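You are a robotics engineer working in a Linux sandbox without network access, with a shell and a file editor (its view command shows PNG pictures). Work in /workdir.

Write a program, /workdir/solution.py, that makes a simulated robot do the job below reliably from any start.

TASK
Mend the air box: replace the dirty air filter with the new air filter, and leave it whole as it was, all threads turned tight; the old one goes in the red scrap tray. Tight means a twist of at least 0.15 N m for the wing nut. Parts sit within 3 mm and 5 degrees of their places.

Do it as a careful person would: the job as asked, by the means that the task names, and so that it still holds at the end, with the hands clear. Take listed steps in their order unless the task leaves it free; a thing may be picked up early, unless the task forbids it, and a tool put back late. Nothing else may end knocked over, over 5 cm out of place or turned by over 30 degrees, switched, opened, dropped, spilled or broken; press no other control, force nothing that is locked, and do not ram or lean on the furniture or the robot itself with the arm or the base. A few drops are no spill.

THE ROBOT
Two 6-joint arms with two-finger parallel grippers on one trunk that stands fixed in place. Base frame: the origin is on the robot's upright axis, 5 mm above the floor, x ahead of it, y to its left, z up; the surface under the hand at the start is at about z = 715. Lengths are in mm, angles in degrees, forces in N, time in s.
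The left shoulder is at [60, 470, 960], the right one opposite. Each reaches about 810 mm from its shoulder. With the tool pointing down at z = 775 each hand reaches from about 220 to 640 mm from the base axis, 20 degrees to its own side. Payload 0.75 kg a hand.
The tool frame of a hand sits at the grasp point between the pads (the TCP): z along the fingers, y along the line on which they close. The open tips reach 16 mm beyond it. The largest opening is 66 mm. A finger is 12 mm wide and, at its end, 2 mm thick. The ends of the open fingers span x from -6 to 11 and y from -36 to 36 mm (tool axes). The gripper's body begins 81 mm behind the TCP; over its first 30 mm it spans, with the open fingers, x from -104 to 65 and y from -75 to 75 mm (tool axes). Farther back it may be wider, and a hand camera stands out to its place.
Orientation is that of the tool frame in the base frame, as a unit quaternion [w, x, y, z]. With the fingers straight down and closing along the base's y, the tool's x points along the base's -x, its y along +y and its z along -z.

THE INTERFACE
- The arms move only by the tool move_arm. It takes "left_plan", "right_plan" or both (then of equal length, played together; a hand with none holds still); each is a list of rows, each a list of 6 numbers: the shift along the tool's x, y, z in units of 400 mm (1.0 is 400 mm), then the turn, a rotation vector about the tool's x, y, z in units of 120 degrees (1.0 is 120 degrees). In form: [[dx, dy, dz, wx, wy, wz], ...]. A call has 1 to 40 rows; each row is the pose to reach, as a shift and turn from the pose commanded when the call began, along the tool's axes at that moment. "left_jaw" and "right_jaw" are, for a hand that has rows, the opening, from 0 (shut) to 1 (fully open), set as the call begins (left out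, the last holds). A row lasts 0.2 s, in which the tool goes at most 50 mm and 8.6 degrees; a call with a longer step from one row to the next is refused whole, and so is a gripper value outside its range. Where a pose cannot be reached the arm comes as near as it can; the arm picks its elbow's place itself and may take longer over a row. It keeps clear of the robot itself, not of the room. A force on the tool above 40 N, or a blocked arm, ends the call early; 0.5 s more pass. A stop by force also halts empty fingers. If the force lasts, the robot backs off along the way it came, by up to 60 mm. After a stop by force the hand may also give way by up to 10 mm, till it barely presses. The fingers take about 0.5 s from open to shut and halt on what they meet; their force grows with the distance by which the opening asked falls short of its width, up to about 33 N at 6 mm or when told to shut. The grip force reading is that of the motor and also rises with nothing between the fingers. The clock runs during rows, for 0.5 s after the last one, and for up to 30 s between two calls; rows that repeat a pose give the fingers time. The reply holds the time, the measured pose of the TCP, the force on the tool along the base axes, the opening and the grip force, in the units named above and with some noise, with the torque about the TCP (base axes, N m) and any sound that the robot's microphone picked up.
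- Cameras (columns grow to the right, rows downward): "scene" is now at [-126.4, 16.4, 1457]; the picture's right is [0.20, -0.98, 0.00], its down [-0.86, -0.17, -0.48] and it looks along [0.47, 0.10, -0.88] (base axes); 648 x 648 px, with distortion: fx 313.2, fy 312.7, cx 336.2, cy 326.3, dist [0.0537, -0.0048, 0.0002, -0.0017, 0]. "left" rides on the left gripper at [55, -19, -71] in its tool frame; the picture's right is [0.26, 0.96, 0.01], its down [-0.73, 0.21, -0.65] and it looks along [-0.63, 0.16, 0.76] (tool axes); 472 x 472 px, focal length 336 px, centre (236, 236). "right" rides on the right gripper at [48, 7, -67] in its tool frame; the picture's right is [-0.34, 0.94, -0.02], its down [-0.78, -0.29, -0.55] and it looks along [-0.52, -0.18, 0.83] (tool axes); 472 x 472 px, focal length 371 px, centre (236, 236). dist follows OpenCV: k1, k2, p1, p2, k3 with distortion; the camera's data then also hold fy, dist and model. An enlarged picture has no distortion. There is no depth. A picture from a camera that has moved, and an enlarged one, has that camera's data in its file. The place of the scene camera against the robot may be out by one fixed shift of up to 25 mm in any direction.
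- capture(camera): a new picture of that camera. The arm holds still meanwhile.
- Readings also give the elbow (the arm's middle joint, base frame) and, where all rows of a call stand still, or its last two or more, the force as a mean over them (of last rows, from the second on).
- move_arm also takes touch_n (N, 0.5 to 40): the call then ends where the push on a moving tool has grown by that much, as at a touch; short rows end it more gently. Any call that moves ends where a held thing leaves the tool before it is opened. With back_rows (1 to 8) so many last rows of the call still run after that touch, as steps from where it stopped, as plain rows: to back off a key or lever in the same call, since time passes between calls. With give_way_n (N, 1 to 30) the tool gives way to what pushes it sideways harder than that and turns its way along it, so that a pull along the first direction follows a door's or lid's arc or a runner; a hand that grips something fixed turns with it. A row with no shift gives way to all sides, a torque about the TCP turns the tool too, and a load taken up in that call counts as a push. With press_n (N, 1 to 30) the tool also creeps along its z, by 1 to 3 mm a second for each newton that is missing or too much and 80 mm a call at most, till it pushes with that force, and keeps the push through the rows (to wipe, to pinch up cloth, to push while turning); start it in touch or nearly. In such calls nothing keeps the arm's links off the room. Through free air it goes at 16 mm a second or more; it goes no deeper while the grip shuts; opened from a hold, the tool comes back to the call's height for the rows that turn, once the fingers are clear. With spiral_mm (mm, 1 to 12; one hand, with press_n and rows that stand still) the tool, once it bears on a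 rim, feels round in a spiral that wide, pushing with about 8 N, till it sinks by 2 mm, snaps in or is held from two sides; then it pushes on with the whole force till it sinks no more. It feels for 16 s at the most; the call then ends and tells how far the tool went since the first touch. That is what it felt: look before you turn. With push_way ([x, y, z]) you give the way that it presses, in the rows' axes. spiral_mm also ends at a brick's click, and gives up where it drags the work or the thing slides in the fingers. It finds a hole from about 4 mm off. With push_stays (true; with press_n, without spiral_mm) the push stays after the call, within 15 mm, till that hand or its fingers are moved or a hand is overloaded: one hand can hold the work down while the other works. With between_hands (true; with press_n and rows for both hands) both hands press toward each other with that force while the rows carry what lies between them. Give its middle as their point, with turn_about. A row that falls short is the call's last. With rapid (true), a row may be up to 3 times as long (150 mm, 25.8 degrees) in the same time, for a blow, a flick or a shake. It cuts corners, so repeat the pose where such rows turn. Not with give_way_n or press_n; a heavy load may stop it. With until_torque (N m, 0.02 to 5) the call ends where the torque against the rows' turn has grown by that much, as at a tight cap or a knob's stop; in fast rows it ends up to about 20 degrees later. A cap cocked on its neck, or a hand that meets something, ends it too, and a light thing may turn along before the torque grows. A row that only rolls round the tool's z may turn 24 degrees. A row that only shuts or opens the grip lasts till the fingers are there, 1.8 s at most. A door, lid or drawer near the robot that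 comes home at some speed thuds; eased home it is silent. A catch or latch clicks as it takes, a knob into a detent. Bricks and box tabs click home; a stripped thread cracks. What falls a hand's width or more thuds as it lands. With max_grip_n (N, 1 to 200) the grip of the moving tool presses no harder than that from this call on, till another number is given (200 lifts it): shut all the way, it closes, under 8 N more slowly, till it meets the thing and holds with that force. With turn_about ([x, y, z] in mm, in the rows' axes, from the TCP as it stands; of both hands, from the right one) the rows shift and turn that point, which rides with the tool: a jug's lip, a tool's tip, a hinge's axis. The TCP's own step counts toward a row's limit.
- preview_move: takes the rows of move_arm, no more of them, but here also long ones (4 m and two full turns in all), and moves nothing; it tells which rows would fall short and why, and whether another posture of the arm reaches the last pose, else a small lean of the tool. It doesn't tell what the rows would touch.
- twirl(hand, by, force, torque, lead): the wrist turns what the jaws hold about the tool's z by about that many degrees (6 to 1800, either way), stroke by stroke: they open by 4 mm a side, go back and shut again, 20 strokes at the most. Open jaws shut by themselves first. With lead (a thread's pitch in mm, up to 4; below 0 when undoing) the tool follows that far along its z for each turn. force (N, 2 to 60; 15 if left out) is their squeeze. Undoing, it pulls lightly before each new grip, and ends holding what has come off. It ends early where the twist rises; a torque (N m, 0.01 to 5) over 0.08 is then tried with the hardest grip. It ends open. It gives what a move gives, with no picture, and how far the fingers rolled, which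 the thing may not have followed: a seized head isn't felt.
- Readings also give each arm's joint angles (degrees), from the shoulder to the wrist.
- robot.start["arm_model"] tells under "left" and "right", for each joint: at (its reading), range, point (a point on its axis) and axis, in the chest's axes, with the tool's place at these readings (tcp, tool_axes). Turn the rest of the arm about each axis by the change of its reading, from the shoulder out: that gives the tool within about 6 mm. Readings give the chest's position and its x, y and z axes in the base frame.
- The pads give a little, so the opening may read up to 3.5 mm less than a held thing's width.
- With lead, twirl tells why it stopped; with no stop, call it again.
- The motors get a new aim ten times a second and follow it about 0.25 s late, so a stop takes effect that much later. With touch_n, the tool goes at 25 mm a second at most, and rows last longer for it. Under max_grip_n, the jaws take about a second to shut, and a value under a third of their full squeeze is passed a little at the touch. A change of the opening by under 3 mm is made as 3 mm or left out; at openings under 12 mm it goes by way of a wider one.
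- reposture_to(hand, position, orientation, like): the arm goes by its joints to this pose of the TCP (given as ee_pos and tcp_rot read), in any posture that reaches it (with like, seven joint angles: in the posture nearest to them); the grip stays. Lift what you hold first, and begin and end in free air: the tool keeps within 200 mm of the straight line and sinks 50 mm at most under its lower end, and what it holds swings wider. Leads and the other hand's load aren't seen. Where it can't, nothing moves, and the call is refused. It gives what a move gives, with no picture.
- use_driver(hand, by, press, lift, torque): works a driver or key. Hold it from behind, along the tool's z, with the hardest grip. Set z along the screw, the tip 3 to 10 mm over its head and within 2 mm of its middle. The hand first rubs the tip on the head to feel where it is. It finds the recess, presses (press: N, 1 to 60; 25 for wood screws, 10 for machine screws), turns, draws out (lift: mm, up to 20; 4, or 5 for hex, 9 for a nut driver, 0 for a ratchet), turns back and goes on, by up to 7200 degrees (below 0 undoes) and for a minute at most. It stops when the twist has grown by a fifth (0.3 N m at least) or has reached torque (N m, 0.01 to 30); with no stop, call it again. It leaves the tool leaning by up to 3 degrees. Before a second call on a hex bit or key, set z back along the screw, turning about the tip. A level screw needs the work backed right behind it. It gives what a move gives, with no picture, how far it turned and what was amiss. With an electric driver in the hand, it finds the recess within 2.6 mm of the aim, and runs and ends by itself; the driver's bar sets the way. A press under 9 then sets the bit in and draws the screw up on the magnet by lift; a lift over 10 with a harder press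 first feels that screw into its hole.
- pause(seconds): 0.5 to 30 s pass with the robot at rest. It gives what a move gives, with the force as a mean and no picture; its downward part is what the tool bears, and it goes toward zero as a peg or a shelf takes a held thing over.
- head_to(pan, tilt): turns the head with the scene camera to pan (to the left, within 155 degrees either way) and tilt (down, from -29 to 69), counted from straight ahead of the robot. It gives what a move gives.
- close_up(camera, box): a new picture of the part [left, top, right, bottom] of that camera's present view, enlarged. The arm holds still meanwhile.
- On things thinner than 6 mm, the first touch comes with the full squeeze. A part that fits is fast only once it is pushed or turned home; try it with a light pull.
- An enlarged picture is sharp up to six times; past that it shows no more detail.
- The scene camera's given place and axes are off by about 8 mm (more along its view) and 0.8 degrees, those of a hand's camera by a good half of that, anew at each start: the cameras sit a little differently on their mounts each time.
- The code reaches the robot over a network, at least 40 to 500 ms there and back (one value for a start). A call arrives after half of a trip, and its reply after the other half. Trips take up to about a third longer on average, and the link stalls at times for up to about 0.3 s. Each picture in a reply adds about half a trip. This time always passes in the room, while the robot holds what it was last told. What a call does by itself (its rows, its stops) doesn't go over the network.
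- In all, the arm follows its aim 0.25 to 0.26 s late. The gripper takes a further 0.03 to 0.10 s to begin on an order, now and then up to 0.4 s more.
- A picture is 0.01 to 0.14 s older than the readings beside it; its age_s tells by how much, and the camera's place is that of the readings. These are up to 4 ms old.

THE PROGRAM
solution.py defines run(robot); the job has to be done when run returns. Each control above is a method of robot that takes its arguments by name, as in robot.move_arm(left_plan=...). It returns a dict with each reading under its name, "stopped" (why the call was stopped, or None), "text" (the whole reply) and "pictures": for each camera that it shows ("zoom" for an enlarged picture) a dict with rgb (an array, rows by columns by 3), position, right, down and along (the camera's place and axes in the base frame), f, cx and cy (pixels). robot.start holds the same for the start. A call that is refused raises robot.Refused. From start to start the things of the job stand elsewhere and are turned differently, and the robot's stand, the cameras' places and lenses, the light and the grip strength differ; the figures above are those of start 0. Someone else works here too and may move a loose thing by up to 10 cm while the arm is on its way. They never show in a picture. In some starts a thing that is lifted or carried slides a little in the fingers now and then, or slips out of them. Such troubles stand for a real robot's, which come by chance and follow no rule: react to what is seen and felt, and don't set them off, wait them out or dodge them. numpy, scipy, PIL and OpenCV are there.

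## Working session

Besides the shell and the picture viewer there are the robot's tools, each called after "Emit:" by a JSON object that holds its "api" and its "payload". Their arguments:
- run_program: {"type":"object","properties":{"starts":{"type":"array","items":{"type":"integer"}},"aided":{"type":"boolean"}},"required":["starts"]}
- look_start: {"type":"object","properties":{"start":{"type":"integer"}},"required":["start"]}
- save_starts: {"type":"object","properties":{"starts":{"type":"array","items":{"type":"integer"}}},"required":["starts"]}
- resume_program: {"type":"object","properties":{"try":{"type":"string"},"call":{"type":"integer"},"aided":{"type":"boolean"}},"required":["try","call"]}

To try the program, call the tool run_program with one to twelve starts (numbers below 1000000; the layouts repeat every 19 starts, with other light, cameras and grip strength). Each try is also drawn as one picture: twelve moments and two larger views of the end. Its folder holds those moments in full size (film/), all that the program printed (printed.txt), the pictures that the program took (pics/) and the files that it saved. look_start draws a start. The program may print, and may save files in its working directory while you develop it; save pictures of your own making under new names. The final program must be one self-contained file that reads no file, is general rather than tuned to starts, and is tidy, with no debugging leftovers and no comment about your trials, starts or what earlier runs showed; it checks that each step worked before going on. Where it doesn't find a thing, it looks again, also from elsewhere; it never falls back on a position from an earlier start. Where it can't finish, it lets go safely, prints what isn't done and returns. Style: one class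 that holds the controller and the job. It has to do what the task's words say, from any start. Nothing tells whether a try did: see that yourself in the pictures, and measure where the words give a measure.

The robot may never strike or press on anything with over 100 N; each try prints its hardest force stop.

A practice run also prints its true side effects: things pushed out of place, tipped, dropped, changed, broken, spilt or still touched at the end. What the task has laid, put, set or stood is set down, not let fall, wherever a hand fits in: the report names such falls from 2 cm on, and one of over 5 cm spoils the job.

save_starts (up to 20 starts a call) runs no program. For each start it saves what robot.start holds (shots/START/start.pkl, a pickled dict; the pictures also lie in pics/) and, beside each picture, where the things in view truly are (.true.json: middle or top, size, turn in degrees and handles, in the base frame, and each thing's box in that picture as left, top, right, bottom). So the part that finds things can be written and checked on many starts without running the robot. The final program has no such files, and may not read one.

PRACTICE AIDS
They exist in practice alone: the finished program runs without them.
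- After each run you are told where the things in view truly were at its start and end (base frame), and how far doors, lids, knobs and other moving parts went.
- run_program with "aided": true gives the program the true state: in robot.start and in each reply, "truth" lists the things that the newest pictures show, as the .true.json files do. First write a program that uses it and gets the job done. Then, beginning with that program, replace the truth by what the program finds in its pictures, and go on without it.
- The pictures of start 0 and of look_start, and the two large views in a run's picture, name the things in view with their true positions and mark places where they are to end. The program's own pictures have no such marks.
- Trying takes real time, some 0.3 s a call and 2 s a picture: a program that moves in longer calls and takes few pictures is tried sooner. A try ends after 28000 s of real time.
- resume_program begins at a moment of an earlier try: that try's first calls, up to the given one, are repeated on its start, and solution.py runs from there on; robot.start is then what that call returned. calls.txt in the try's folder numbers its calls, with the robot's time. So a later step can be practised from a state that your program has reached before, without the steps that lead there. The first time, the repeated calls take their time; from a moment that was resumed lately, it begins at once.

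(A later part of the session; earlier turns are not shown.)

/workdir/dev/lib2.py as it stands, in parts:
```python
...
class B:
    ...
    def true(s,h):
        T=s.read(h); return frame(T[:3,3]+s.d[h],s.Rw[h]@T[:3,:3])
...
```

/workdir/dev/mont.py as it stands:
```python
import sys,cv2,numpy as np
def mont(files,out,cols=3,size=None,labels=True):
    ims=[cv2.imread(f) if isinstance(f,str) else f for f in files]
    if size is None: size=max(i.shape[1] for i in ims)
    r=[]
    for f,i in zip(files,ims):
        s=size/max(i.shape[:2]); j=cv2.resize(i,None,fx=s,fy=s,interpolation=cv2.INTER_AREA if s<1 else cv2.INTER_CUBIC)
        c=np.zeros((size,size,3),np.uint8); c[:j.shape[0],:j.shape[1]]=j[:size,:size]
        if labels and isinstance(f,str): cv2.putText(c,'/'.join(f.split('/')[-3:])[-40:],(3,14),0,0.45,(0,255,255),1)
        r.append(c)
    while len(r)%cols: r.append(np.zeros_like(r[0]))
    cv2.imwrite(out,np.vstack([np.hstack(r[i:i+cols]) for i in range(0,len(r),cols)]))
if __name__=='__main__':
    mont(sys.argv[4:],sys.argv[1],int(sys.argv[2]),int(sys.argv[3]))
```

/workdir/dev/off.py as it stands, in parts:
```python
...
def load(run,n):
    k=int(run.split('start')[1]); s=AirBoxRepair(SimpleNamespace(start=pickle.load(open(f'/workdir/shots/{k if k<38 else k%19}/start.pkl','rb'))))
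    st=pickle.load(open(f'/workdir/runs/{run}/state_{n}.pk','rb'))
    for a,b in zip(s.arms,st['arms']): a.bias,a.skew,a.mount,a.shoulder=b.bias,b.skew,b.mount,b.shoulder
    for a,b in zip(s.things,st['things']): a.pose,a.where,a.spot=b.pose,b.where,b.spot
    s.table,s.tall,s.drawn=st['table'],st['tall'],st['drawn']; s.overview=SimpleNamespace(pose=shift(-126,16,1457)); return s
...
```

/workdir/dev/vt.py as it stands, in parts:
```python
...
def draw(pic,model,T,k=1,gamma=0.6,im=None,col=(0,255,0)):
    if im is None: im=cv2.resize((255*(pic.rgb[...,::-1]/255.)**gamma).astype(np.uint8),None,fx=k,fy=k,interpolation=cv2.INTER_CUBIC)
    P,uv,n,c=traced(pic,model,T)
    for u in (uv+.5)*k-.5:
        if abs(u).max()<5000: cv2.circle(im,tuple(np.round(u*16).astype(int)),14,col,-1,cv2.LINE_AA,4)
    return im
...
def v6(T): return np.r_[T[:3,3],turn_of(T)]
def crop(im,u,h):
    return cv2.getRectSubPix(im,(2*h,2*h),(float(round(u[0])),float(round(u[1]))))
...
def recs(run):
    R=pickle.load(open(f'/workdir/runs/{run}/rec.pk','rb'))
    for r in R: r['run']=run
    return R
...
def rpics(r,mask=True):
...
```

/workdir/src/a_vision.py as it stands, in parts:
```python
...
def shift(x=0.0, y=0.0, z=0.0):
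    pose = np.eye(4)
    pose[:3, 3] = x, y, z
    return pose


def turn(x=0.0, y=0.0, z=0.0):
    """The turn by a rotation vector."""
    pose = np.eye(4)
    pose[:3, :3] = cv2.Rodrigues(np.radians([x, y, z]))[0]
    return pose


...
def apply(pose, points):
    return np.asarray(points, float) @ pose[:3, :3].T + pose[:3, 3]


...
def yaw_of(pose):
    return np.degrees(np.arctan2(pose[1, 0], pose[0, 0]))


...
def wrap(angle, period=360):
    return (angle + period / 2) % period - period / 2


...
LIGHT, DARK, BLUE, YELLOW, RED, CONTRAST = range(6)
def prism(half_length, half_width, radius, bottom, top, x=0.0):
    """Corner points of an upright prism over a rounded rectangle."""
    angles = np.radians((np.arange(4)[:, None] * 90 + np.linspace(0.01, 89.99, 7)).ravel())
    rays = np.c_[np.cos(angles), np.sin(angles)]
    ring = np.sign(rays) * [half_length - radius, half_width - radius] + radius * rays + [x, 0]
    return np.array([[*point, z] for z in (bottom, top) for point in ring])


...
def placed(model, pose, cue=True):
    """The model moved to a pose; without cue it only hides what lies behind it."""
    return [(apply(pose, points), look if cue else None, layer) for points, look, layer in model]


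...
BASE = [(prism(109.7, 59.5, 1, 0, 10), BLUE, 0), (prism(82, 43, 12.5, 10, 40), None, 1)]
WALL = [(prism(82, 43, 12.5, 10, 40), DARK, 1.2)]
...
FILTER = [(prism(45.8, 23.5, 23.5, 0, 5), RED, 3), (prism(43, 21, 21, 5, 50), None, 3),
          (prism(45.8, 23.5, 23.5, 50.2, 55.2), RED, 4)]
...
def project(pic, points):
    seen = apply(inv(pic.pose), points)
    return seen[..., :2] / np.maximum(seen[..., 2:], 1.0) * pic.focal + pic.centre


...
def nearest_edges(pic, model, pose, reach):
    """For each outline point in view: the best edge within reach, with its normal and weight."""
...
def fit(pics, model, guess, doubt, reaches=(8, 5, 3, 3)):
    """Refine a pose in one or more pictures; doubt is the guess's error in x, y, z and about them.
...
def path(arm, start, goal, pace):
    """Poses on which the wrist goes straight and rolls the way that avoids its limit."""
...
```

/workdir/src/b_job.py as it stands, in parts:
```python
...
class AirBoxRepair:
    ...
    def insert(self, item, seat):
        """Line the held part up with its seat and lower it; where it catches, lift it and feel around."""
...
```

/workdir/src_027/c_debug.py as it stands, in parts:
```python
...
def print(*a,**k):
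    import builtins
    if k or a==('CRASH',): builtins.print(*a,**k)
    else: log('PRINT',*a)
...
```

View /tmp/m.png

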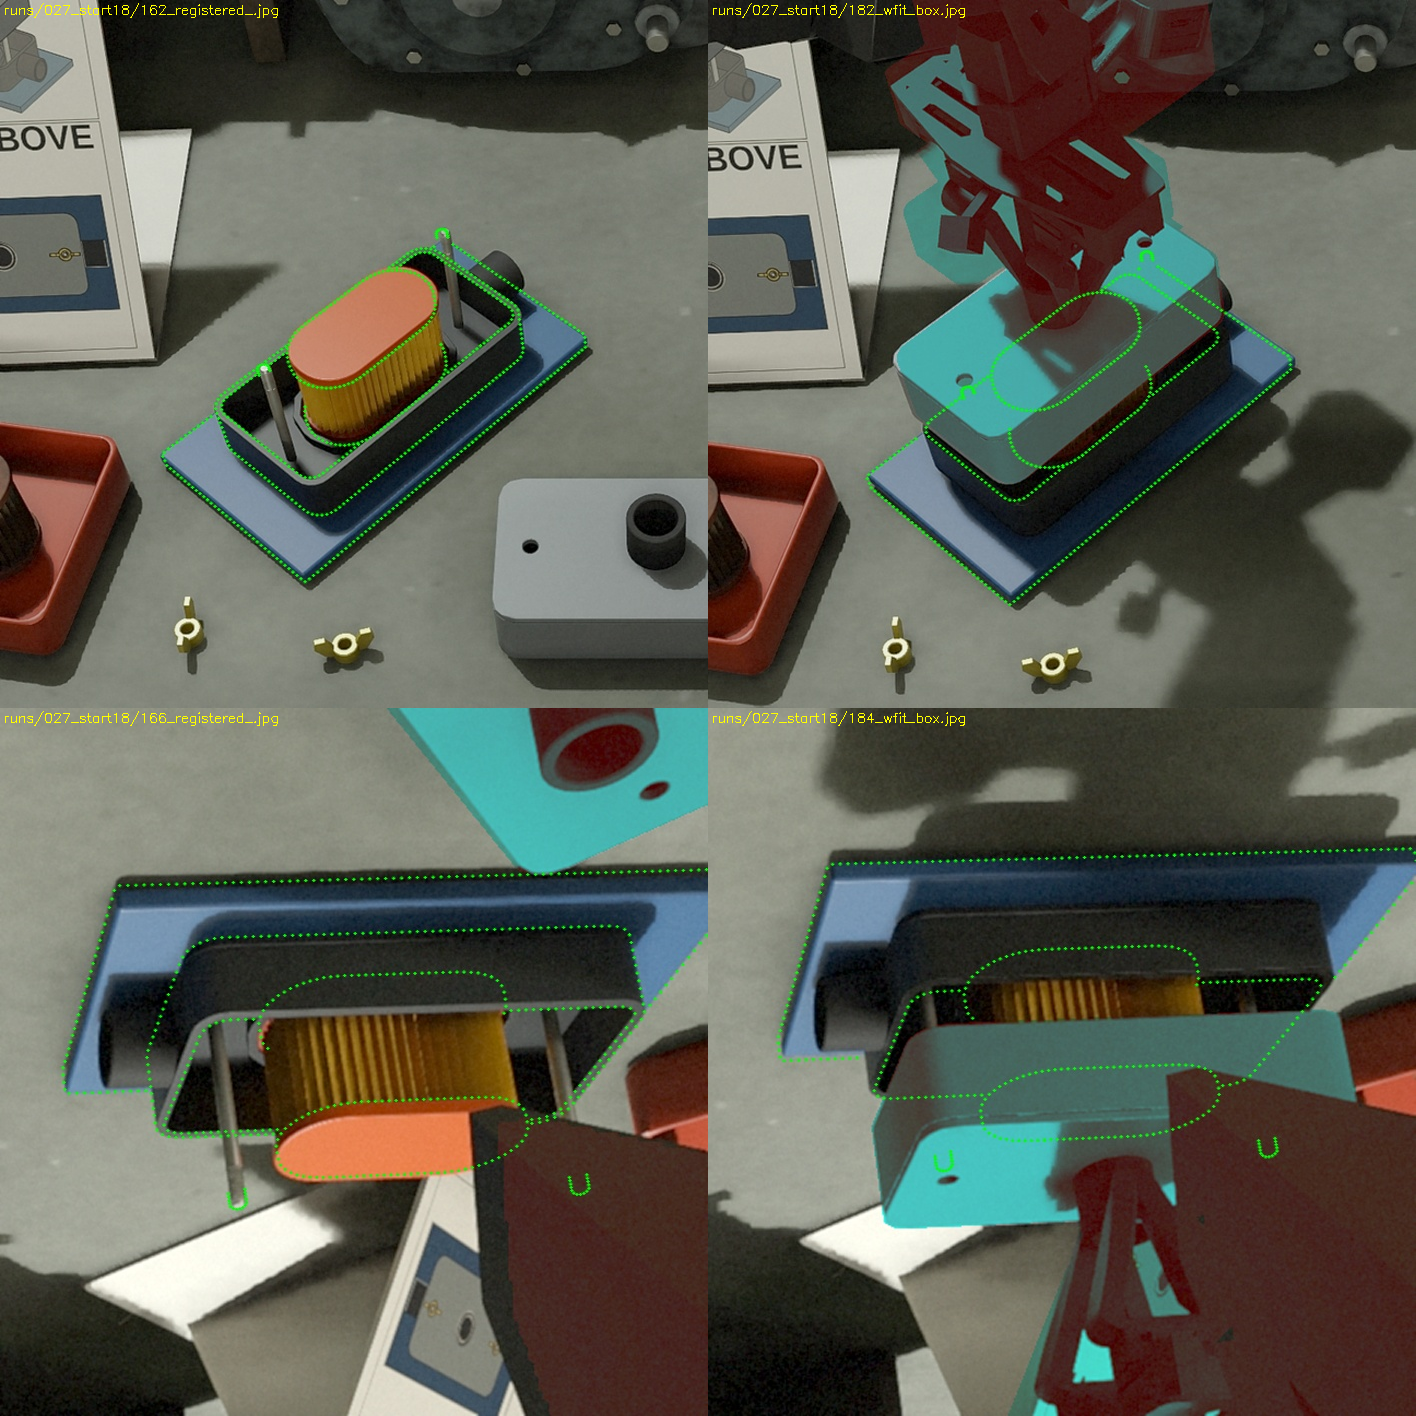

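```bash
cd /workdir && cat > /tmp/a.py <<'E'
import sys; sys.path.insert(0,'/workdir/dev')
from vt import *
R=recs('027_start18')
for n in (162,166,170,172,174,176,182,184):
    r=R[n]; print(n,r['tag'],[(t['name'],t['centre'],t['yaw']) for t in r['truth'] or [] if 'black air' in t['name'] or 'cover' in t['name']], v6(r['pics'][0]['cam']))
ims=[]
for n in (166,172,184):
    r=R[n]; p=rpics(r)[0]
    im=draw(p,BASE+WALL,r['g'] if n!=166 else r['T'],3,0.45,col=(0,0,255)); im=draw(p,BASE+WALL,r['T'],3,0.45,im=im)
    for pt in ([110,60,0],[110,-60,0],[-82,43,30]):
        u=(project(p,apply(r['g'],pt))+.5)*3
        ims.append(crop(im,u,230))
cv2.imwrite('/tmp/m.png',np.vstack([np.hstack(ims[i:i+3]) for i in (0,3,6)]))
E
python3 /tmp/a.py
```

```text
162 registered_ [('black air box', [463.0, 167.0, 762.0], -42.0), ('grey air box cover', [340.0, 10.0, 749.0], -90.0)] [-132.41    4.41 1490.79 -107.6   107.75  -32.58]
166 registered_ [('black air box', [463.0, 167.0, 762.0], -42.0), ('grey air box cover', [340.0, 10.0, 749.0], -90.0)] [ 243.35 -452.41 1104.36   45.52  119.99   96.52]
170 wfit_box [('black air box', [463.0, 167.0, 762.0], -42.0), ('grey air box cover', [464.0, 169.0, 855.0], -42.0)] [-144.18   -5.13 1473.97 -106.44  107.03  -32.68]
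172 wfit_box [('black air box', [463.0, 167.0, 762.0], -42.0), ('grey air box cover', [464.0, 169.0, 855.0], -42.0)] [ 243.62 -453.02 1102.48   45.39  119.9    96.71]
174 wfit_box [('black air box', [463.0, 167.0, 762.0], -42.0), ('grey air box cover', [464.0, 170.0, 806.0], -41.0)] [-144.18   -5.13 1473.97 -106.44  107.03  -32.68]
176 wfit_box [('black air box', [463.0, 167.0, 762.0], -42.0), ('grey air box cover', [464.0, 170.0, 806.0], -41.0)] [ 243.62 -453.02 1102.48   45.39  119.9    96.71]
182 wfit_box [('black air box', [463.0, 167.0, 762.0], -42.0), ('grey air box cover', [466.0, 171.0, 805.0], -41.0)] [-144.28   -5.13 1473.97 -106.44  107.03  -32.67]
184 wfit_box [('black air box', [463.0, 167.0, 762.0], -42.0), ('grey air box cover', [466.0, 171.0, 805.0], -41.0)] [ 243.62 -453.03 1102.38   45.39  119.9    96.71]
```

View /tmp/m.png

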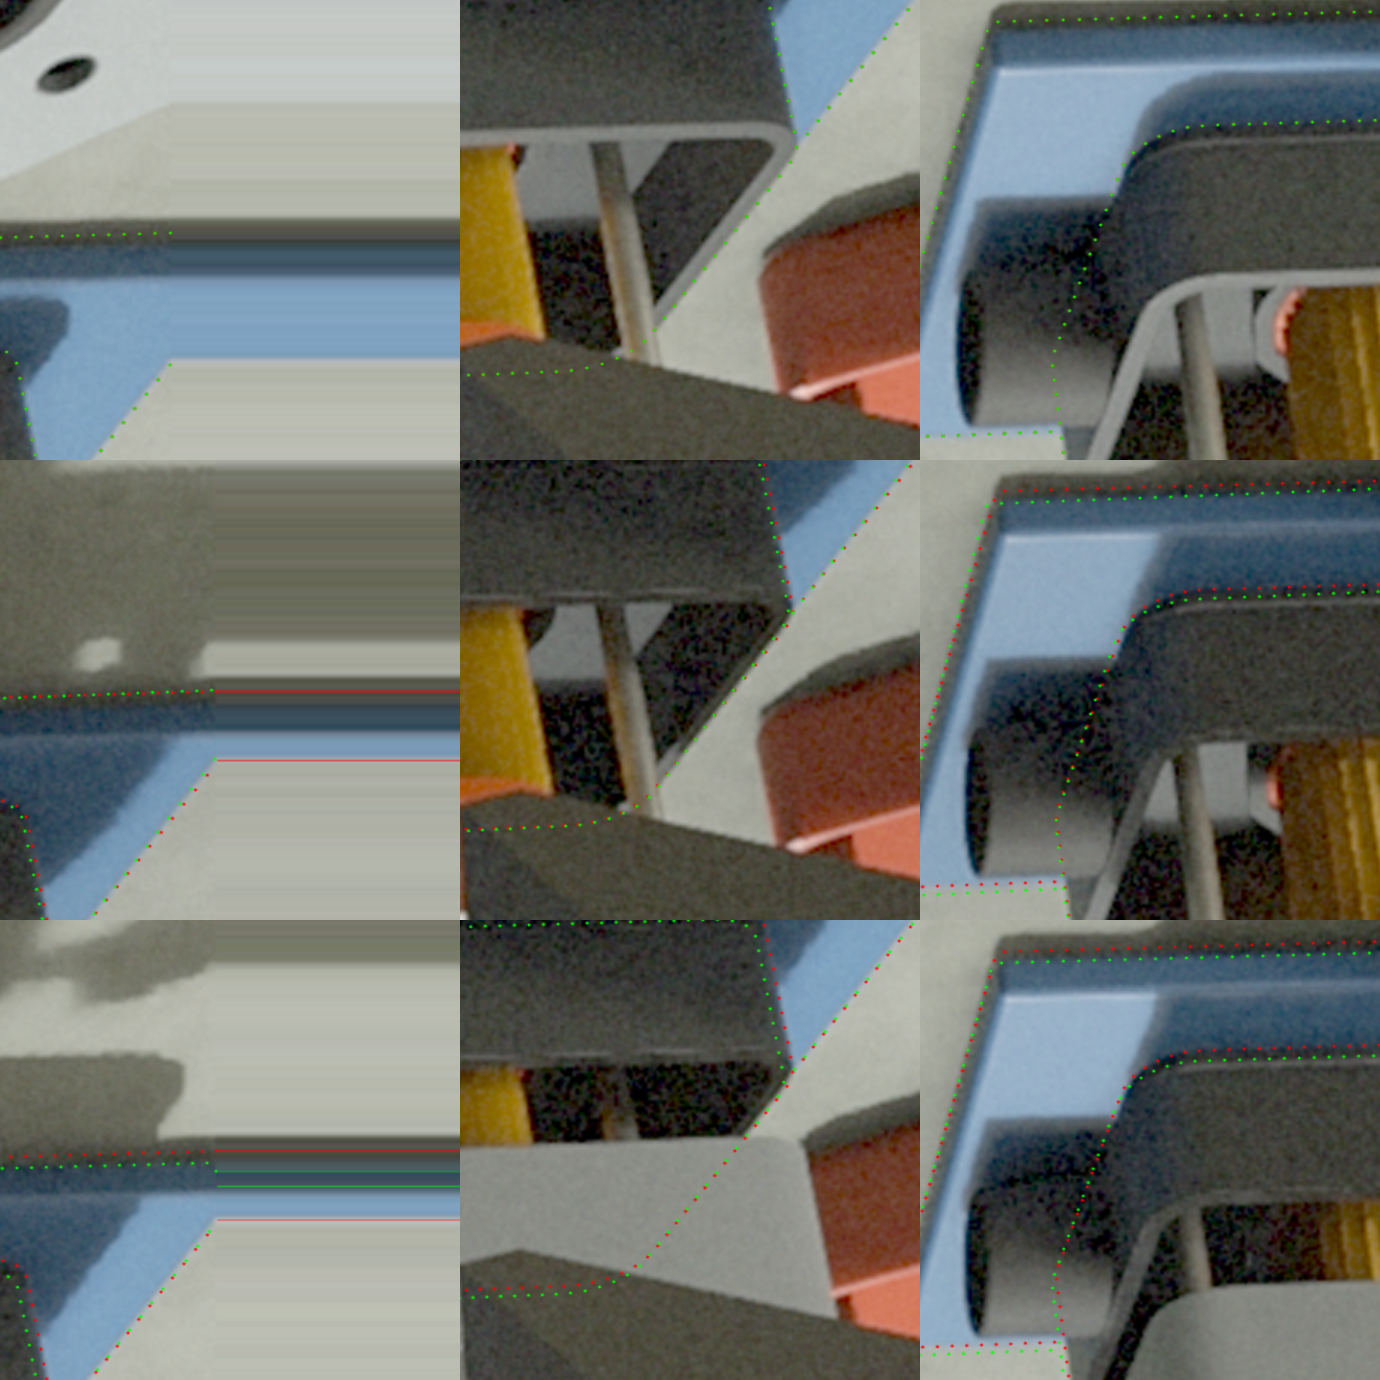

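```bash
cd /workdir && python3 - <<'E'
import sys; sys.path.insert(0,'/workdir/dev')
from vt import *
import collections
for run in ['027_start%d'%k for k in (0,10,11,12,13,14,15,16,17,18)]:
    R=recs(run)
    regs=[r for r in R if r['tag'].startswith('registered')]
    print(run,len(R),collections.Counter((len(r['model'])) for r in regs), collections.Counter(r['tag'] for r in R if r['tag'].startswith('watch')))
E
d=runs/027_start18; python3 dev/mont.py /tmp/m.png 2 708 $d/099_*.jpg $d/103_*.jpg $d/101_*.jpg $d/183_*.jpg
```

```text
027_start0 302 Counter({18: 66, 9: 18, 12: 12, 7: 6}) Counter({'watch_firstnut': 18, 'watch_newfilte': 14, 'watch_cover': 10})
027_start10 672 Counter({12: 34, 9: 29, 7: 12, 18: 12, 17: 12}) Counter({'watch_cover': 154, 'watch_newfilte': 28, 'watch_firstnut': 8, 'watch_secondnu': 6})
027_start11 273 Counter({9: 18, 12: 12, 18: 12, 17: 12, 7: 6}) Counter({'watch_newfilte': 16, 'watch_cover': 8, 'watch_firstnut': 6, 'watch_secondnu': 6})
027_start12 333 Counter({9: 24, 12: 12, 18: 12, 17: 12, 7: 6}) Counter({'watch_cover': 32, 'watch_newfilte': 14, 'watch_secondnu': 10, 'watch_firstnut': 6})
027_start13 109 Counter({9: 29, 12: 6}) Counter()
027_start14 128 Counter({9: 18, 12: 17}) Counter({'watch_newfilte': 8})
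027_start15 265 Counter({9: 18, 12: 12, 18: 12, 17: 12, 7: 6}) Counter({'watch_newfilte': 14, 'watch_secondnu': 8, 'watch_cover': 6, 'watch_firstnut': 6})
027_start16 214 Counter({9: 36, 12: 18, 7: 6}) Counter({'watch_newfilte': 10, 'watch_cover': 10})
027_start17 157 Counter({9: 66, 12: 6}) Counter()
027_start18 850 Counter({12: 61, 9: 29}) Counter({'watch_cover': 275, 'watch_newfilte': 22})
```

View /tmp/m.png

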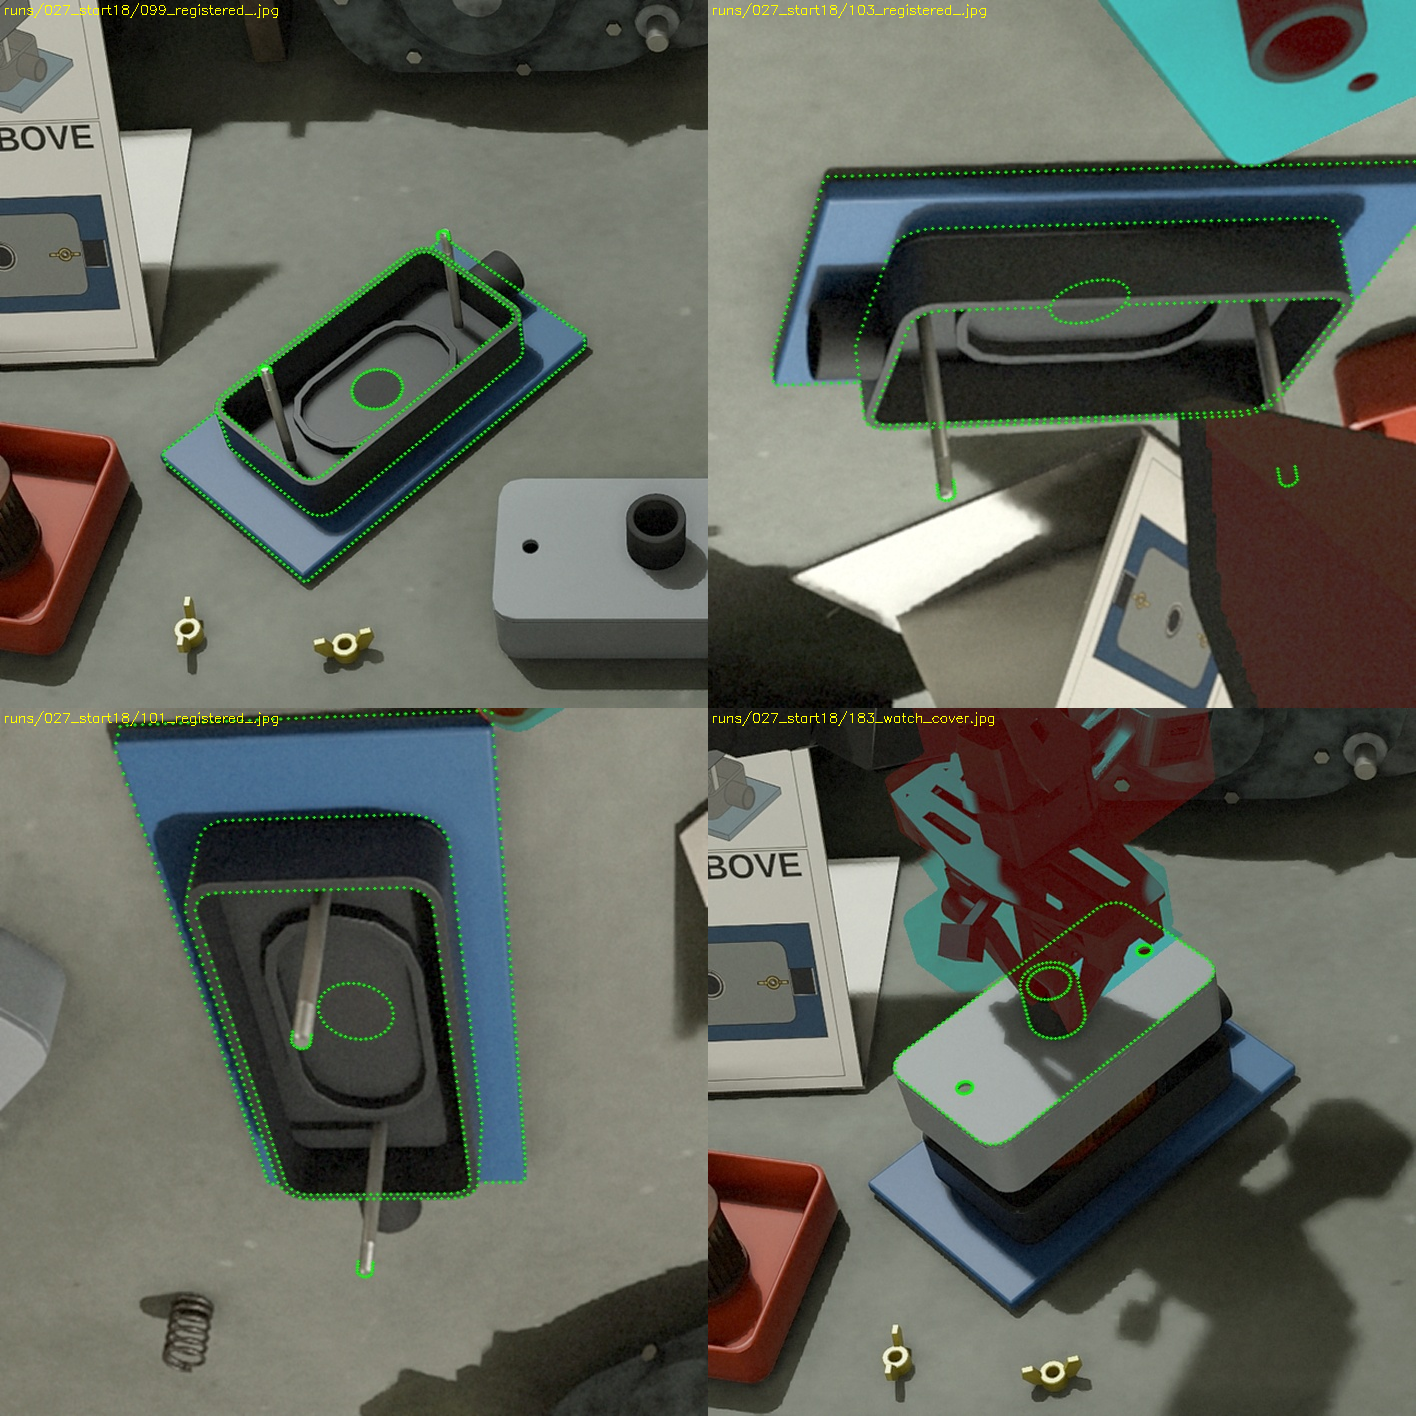

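```bash
cd /workdir && cat > dev/cal.py <<'E'
import sys; sys.path.insert(0,'/workdir/dev')
from vt import *
import a_vision as V
cv2.setNumThreads(1)
D=[]
for run in ['027_start%d'%k for k in (0,10,11,12,13,14,15,16,17,18)]:
    R=recs(run); seen={}
    for r in R:
        if r['tag'].startswith('registered') and r['q']>.5:
            cams=r['pics'][0]['cam'][:3,3]; cam='s' if cams[2]>1300 else 'l' if cams[1]>0 else 'r'
            if len(r['model'])==9 and max(p[0][:,2].max() for p in r['model'])<95: seen[cam]=r
    D+=[(r,rpics(r)[0]) for r in seen.values()]
print(len(D))
P=dict(pl=109.7,pw=59.5,pb=0,pt=10,wl=82,ww=43,wr=12.5,wb=10,wt=40,il=78.8,iw=39.6,iz=40,sr=3,st=91)
def model(P):
    m=[(prism(P['pl'],P['pw'],1,P['pb'],P['pt']),BLUE,0),(prism(P['wl'],P['ww'],P['wr'],P['wb'],P['wt']),DARK,1),(prism(P['il'],P['iw'],9,P['iz'],P['iz']),DARK,1.5)]
    for x in (-64,64):
        m+=[(np.vstack([prism(P['sr'],P['sr'],P['sr'],45,P['st']-1,x),prism(2,2,2,P['st'],P['st'],x)]),CONTRAST,8),(prism(3.5,3.5,3.5,43,44.5,x),None,8)]
    return m
def score(P,poses,upd=False):
    m=model(P); s=[]
    for k,(r,p) in enumerate(D):
        T,q=fit([p],m,poses[k],[8,8,8,2,2,6],(3,3))
        if upd: poses[k]=T
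        pts,e,n,w=nearest_edges(p,m,T,3); miss=((project(p,apply(T,pts))-e)*n).sum(1)
        s.append((w*np.exp(-miss**2/2/.7**2)).mean())
    return np.mean(s)
poses=[fit([p],model(P),r['T'],[8,8,8,2,2,6])[0] for r,p in D]
for it in range(2):
  for k in P:
    ds=(-.6,0,.6); sc=[score({**P,k:P[k]+d},poses) for d in ds]
    c=np.polyfit(ds,sc,2); d=np.clip(-c[1]/2/c[0],-.9,.9) if c[0]<0 else ds[np.argmax(sc)]
    P[k]=round(P[k]+d,2); s=score(P,poses,True); print(k,np.round(sc,3),P[k],'%.3f'%s,flush=True)
print(P)
E
time python3 dev/cal.py
```

```text
30
pl [0.57 0.57 0.57] 109.71 0.571
pw [0.58 0.57 0.56] 58.6 0.591
pb [0.57 0.59 0.6 ] 0.56 0.596
pt [0.59 0.6  0.59] 10.0 0.596
wl [0.57 0.6  0.6 ] 82.56 0.605
ww [0.55 0.61 0.59] 43.15 0.608
wr [0.61 0.61 0.6 ] 12.34 0.609
wb [0.59 0.61 0.61] 10.31 0.612
wt [0.59 0.61 0.6 ] 40.14 0.613
il [0.61 0.61 0.58] 78.58 0.617
iw [0.6  0.62 0.56] 39.41 0.622
iz [0.6  0.62 0.59] 39.92 0.623
sr [0.6  0.62 0.58] 2.95 0.623
st [0.62 0.62 0.62] 90.91 0.623
pl [0.61 0.62 0.62] 109.8 0.622
pw [0.6  0.62 0.62] 58.79 0.623
pb [0.61 0.62 0.63] 1.46 0.628
pt [0.62 0.63 0.63] 10.43 0.633
wl [0.63 0.63 0.61] 82.31 0.639
ww [0.61 0.64 0.59] 43.07 0.641
wr [0.64 0.64 0.64] 12.24 0.641
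wb [0.62 0.64 0.63] 10.4 0.641
wt [0.63 0.64 0.63] 40.14 0.641
il [0.63 0.64 0.62] 78.5 0.642
iw [0.62 0.64 0.59] 39.3 0.645
iz [0.62 0.64 0.62] 39.95 0.644
sr [0.61 0.64 0.61] 2.94 0.644
st [0.64 0.64 0.64] 91.14 0.644
{'pl': np.float64(109.8), 'pw': np.float64(58.79), 'pb': np.float64(1.46), 'pt': np.float64(10.43), 'wl': np.float64(82.31), 'ww': np.float64(43.07), 'wr': np.float64(12.24), 'wb': np.float64(10.4), 'wt': np.float64(40.14), 'il': np.float64(78.5), 'iw': np.float64(39.3), 'iz': np.float64(39.95), 'sr': np.float64(2.94), 'st': np.float64(91.14)}
real	1m55.590s
user	1m49.525s
sys	0m0.393s
```

```bash
cd /workdir && python3 - <<'E'
import json,collections
C=collections.Counter()
for s in range(19):
    t=json.load(open(f'shots/{s}/pics/000_scene.true.json')); t=t if isinstance(t,list) else t.get('things',t)
    for x in t:
        if any(k in x['name'] for k in ('air','nut','scrap')): C[x['name'],str(x.get('size'))]+=1
for k,v in sorted(C.items()): print(k,v)
E
```

```text
('T-handle scraper', '[206.0, 100.0, 12.0]') 12
('air box leaflet', '[420.0, 193.0, 265.0]') 16
('black air box', '[220.0, 120.0, 91.0]') 19
('grey air box cover', '[164.0, 86.0, 66.0]') 19
('new air filter', '[91.0, 47.0, 56.0]') 19
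('red scrap tray', '[160.0, 120.0, 35.0]') 19
('scrap', '[154.0, 114.0]') 19
('wing nut', '[31.0, 14.0, 17.0]') 36
```

```bash
cd /workdir && cat > dev/rp.py <<'E'
import sys; sys.path.insert(0,'/workdir/dev')
from vt import *
cv2.setNumThreads(1)
np.set_printoptions(precision=1)
B2=[(prism(109.8,59.1,1,1.3,10.3),BLUE,0),(prism(82.2,43,12.3,10.3,40),None,1)]
W2=[(prism(82.2,43,12.3,10.3,40),DARK,1.2)]
I2=[(prism(78.6,39.4,9,40,40),DARK,1.5)]
def stud(b): return [(np.vstack([prism(3,3,3,b,10),prism(2,2,2,11,11)]),CONTRAST,8),(prism(3.5,3.5,3.5,b-2,b-.5),None,8)]
ST=[p for x in (-64,64) for p in placed(stud(-18),shift(x,0,80))]
def camof(r):
    c=r['pics'][0]['cam'][:3,3]; return 's' if c[2]>1300 else 'l' if c[1]>0 else 'r'
def rel(r,name,h):
    tr=r['truth']; b=[t for t in tr if t['name']=='black air box']; c=[t for t in tr if name in t['name']]
    if not b or not c: return None
    y=yaw_of(r['box'])+wrap(b[0]['yaw']-yaw_of(r['box']),180)
    return apply(turn(z=-y),np.subtract(c[0]['centre'],b[0]['centre']))+[0,0,45.6]
flat=[.01]*3
for run in ['027_start%s'%k for k in sys.argv[1:]]:
    R=recs(run); reg={}; out={}; cnt={}
    for i,r in enumerate(R):
        c=camof(r)
        if r['tag'].startswith('registered') and camof(R[i-1])==c and R[i-1]['tag'].startswith('registered'):
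            reg[c]=dict(r=r,box=R[i+1]['box'] if i+1<len(R) else r['box'],n=i)
        if r['tag'] in ('watch_cover','watch_newfilte') and r['q']>.55:
            g=reg[c]; key=(r['tag'][6:9],g['n'],c); cnt[key]=cnt.get(key,0)+1
            if not 2<=cnt[key]<=6: continue
            cover=r['tag']=='watch_cover'; h=33 if cover else 27.8
            true=rel(r,'cover' if cover else 'new air',h)
            if true is None: continue
            occ=placed(FILTER,shift(z=14),False) if cover else []
            bare=B2+W2+I2+ST+occ
            if 'pic' not in g:
                g['pic']=rpics(g['r'])[0]; g['T']=fit([g['pic']],bare,g['r']['T'],[8,8,8,1,1,6],(5,3,3))[0]
                g['A']=fit([g['pic']],ST,g['T'],[1,1,*flat,.5],(5,3,3))[0]
            to=g['box']@inv(g['r']['T'])   # reference picture frame -> watch frame
            wb=R[i-1]; around=rpics(wb)[0]
            mid=apply(r['T'],[0,0,h]); res=[]
            def err(box):
                e=apply(inv(box),mid)-true; ray=apply(inv(box),mid)-apply(inv(box),around.pose[:3,3]); return (e-ray*e[2]/ray[2])[:2]
            res.append(err(wb['T'])); res.append(err(to@g['T'])); res.append(err(to@g['A']))
            now=fit([around],bare,to@g['T'],[4,4,*flat,3])[0]
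            res.append(err(now))
            out.setdefault(key,[]).append(res)
    print(run)
    for k,v in out.items():
        v=np.array(v); print('  ',*k,len(v),*[np.median(v[:,j],0) for j in range(v.shape[1])])
E
(python3 dev/rp.py 0 10 11 12 > /tmp/o1 &  python3 dev/rp.py 14 15 16 18 > /tmp/o2; wait; cat /tmp/o1 /tmp/o2)
```

```text
027_start0
   new 75 s 5 [-1.1 -1.1] [-1.1 -0.4] [-0.6 -0.2] [-1.1 -0.4]
   new 77 l 5 [ 0.2 -3. ] [-0.1 -2.4] [-0.2 -2.6] [-0.2 -2.4]
   cov 120 s 4 [-1.2 -1.3] [-0.9 -0.4] [-0.3 -0.2] [-0.9 -0.5]
   cov 122 l 4 [0.9 0.1] [-0.   0.6] [-0.1  0.3] [-0.   0.6]
027_start10
   new 90 s 5 [-0.8  0.2] [-0.2 -0.8] [-0.2 -1. ] [-0.3 -0.7]
   new 94 r 3 [ 3.4 -1.9] [ 3.7 -4.1] [ 3.3 -4. ] [ 3.5 -3.9]
   new 136 s 5 [-1.3  0.2] [-1.  -0.2] [-0.9 -0.5] [-1.  -0.2]
   new 139 r 4 [ 0.9 -0.5] [ 0.9 -2.3] [ 0.5 -2.1] [ 0.9 -2. ]
   cov 174 s 5 [-1.8  1.6] [-1.1 -0.4] [-1.  -0.8] [-1.1 -0.4]
   cov 178 r 5 [0.2 1.2] [ 0.1 -1. ] [-0.1 -1. ] [ 0.3 -0.9]
   cov 233 s 5 [-1.5  1.5] [-1.  -0.3] [-1.  -0.3] [-1.  -0.4]
   cov 237 r 5 [ 2.4 -1.3] [ 2.2 -2.6] [ 2.2 -2.6] [ 2.1 -2.5]
   cov 456 s 5 [0.1 2.6] [0.6 0.1] [ 0.6 -0.3] [0.5 0.2]
   cov 460 r 5 [2.4 1. ] [ 2.5 -1.2] [ 2.3 -1.3] [ 2.6 -1.3]
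027_start11
   new 80 s 5 [0.1 0.7] [-0.  -0.7] [ 0.  -2.1] [-0.  -0.6]
   new 82 l 5 [-1.5 -0.2] [-1.  -0.7] [-0.9 -1.1] [-0.8 -0.5]
   cov 130 s 3 [-0.3  0.8] [-0.1 -0.8] [ 0.  -1.8] [ 0.1 -0.8]
   cov 132 l 3 [-1.   0.5] [-0.7 -0.7] [-0.8 -1. ] [-1.4 -0.6]
027_start12
   new 94 s 5 [-0.4  0.4] [0.1 0.2] [-0.2  0. ] [0.2 0.3]
   new 96 l 5 [-0.9  0.2] [0.2 0.4] [0.4 0.1] [0.4 0.4]
   cov 140 s 5 [-1.8  0.7] [0.1 0.6] [-0.2  0.4] [0.  0.6]
   cov 142 l 5 [-1.9 -1.1] [-0.4  0.2] [-0.7 -0.1] [-0.5  0.2]
027_start14
   new 78 s 3 [-0.1  0.5] [-0.3 -0.2] [-0.3 -0.5] [-0.2 -0.2]
   new 80 l 3 [-1.3 -0.1] [-1.1 -0.3] [-1.  -0.2] [-1.3 -0.3]
027_start15
   new 83 s 5 [-0.6  0.4] [-0.8 -0.1] [-0.6 -0.4] [-0.7 -0.1]
   new 85 l 5 [0.  0.9] [ 0.1 -0. ] [-0.  -0.3] [ 0.1 -0. ]
   cov 129 s 2 [-0.5  1.4] [-0.6 -0.3] [-0.4 -0.7] [-0.5 -0.3]
   cov 131 l 2 [-0.4  0.7] [-0.2 -0.5] [-0.1 -0.8] [-0.2 -0.4]
027_start16
   new 129 s 4 [-0.3 -0.2] [-0.1 -0.8] [-0.2 -1.5] [-0.1 -0.8]
   new 133 r 4 [ 0.1 -0.5] [ 1.3 -0.8] [ 1.  -0.7] [ 1.4 -0.7]
   cov 166 s 4 [0.1 2. ] [ 0.4 -0.4] [ 0.3 -1. ] [ 0.4 -0.3]
   cov 170 r 4 [ 1.1 -0.5] [ 0.7 -0.5] [ 0.5 -0.5] [ 0.6 -0.5]
027_start18
   new 99 s 5 [0.3 0.9] [0.4 0.6] [0.4 0.5] [0.4 0.6]
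   new 103 r 4 [ 1.6 -1.9] [ 1.3 -3. ] [ 1.3 -2.7] [ 1.5 -3.1]
   cov 162 s 5 [-2.9  1.9] [-0.1  0.4] [-0.1  0.2] [-0.2  0.5]
   cov 166 r 5 [0.5 4.5] [0.2 0.5] [0.2 0.6] [0.7 0.2]
   cov 276 s 5 [-2.7  1.7] [-0.2  0.1] [-0.2 -0.1] [-0.3  0.1]
   cov 280 r 5 [1.1 4.2] [0.7 0. ] [0.6 0.1] [ 1.2 -0. ]
   cov 391 s 5 [-2.6  2.1] [-0.3  0.5] [-0.2  0.3] [-0.3  0.6]
   cov 395 r 5 [0.7 5. ] [0.6 1.2] [0.5 1.3] [0.9 0.7]
   cov 532 s 5 [-2.6  2. ] [0.  0.4] [0.1 0.2] [-0.1  0.5]
   cov 536 r 5 [0.7 4.6] [0.6 0.4] [0.5 0.5] [0.9 0.3]
   cov 758 s 5 [-2.3  1.7] [-0.1 -0.3] [ 0.1 -0.5] [-1.1 -0.2]
   cov 762 r 5 [0.7 3.5] [ 0.8 -0.3] [ 0.7 -0.7] [ 1.  -0.2]
```

```bash
cd /workdir && for s in 0 10 18; do grep "watch_newfilte [lr]" runs/027_start$s/log.txt | head -4 | cut -c1-120; done; grep "watch_cover r" runs/027_start10/log.txt | sed -n 12,16p | cut -c1-120
```

```text
[445]   #86 watch_newfilte l q 0.94 [333.7 -6.7 819.9 39.4 2.9] chg [-1.1 -0.8 0 -1.8 -0.5 -0.6] 
[448]   #90 watch_newfilte l q 0.93 [335.7 -5.5 817.8 39.4 1] chg [-0.6 0.9 0 -0.5 0.2 -0.3] 
[473]   #94 watch_newfilte l q 0.70 [335.8 -4.1 737.7 43.1 1.1] chg [-0.1 0.3 0 -0.9 -0.5 3.1] 
[482]   #98 watch_newfilte l q 0.74 [338.6 -4.2 739 44.9 1.2] chg [1.5 -0.9 0 -0.8 -0.8 4.7] 
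[473]   #101 watch_newfilte r q 0.94 [438.3 123.1 821.7 130 1.9] chg [-1.8 0.1 0 0.6 1.3 1] 
[476]   #105 watch_newfilte r q 0.98 [439.1 127.9 817.7 129.6 0.8] chg [0.7 2.3 0 0.2 0.3 0.8] 
[496]   #109 watch_newfilte r q 0.76 [442.3 129.9 737.1 128.3 2.9] chg [2.1 4.7 0 3 0.3 -0.3] 
[502]   #114 watch_newfilte r q 0.60 [445.4 136.2 732.9 130.3 2.5] chg [5.2 10.8 0 1.6 0.2 1.7] 
[530]   #110 watch_newfilte r q 0.89 [462.8 170.1 819.1 137.2 2.1] chg [-0.1 0.3 0 1.2 0.9 -0.8] 
[551]   #114 watch_newfilte r q 0.56 [466.4 171.2 739.1 137.3 1.8] chg [2.7 2 0 1.4 -0.7 -0.7] 
[561]   #118 watch_newfilte r q 0.56 [463.4 172 739.3 135.9 1.6] chg [2.3 2.8 0 1.5 -0.6 -2] 
[571]   #122 watch_newfilte r q 0.59 [469.2 175.5 738.7 138.7 2.3] chg [4.6 7.6 0 -2.2 -0.4 0.8] 
[756]   #248 watch_cover r q 0.96 [453.7 133.5 819 125.2 1] chg [0.5 1.9 0 -0.2 0.6 0.7] 
[775]   #252 watch_cover r q 0.96 [453.4 127.5 773.3 125.1 0.9] chg [-1.9 -2.7 0 -0.4 0.9 0.3] 
[777]   #256 watch_cover r q 0.97 [454.1 129.5 772.3 125.3 0.9] chg [-0.2 -0.2 0 -0.2 0.4 0.7] 
[781]   #261 watch_cover r q 0.97 [455.1 129.4 772 125.4 1] chg [0.1 -0.4 0 -0.3 0.3 0.6] 
[785]   #265 watch_cover r q 0.96 [454.4 130.2 772.1 125.3 0.7] chg [-0.4 0.5 0 0 0.6 0.7] 
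```

```bash
cd /workdir && python3 dev/mont.py /tmp/m.png 2 600 runs/027_start0/098_*.jpg runs/027_start10/114_*.jpg runs/027_start18/122_*.jpg runs/027_start10/261_*.jpg
```

```text
(no output)
```

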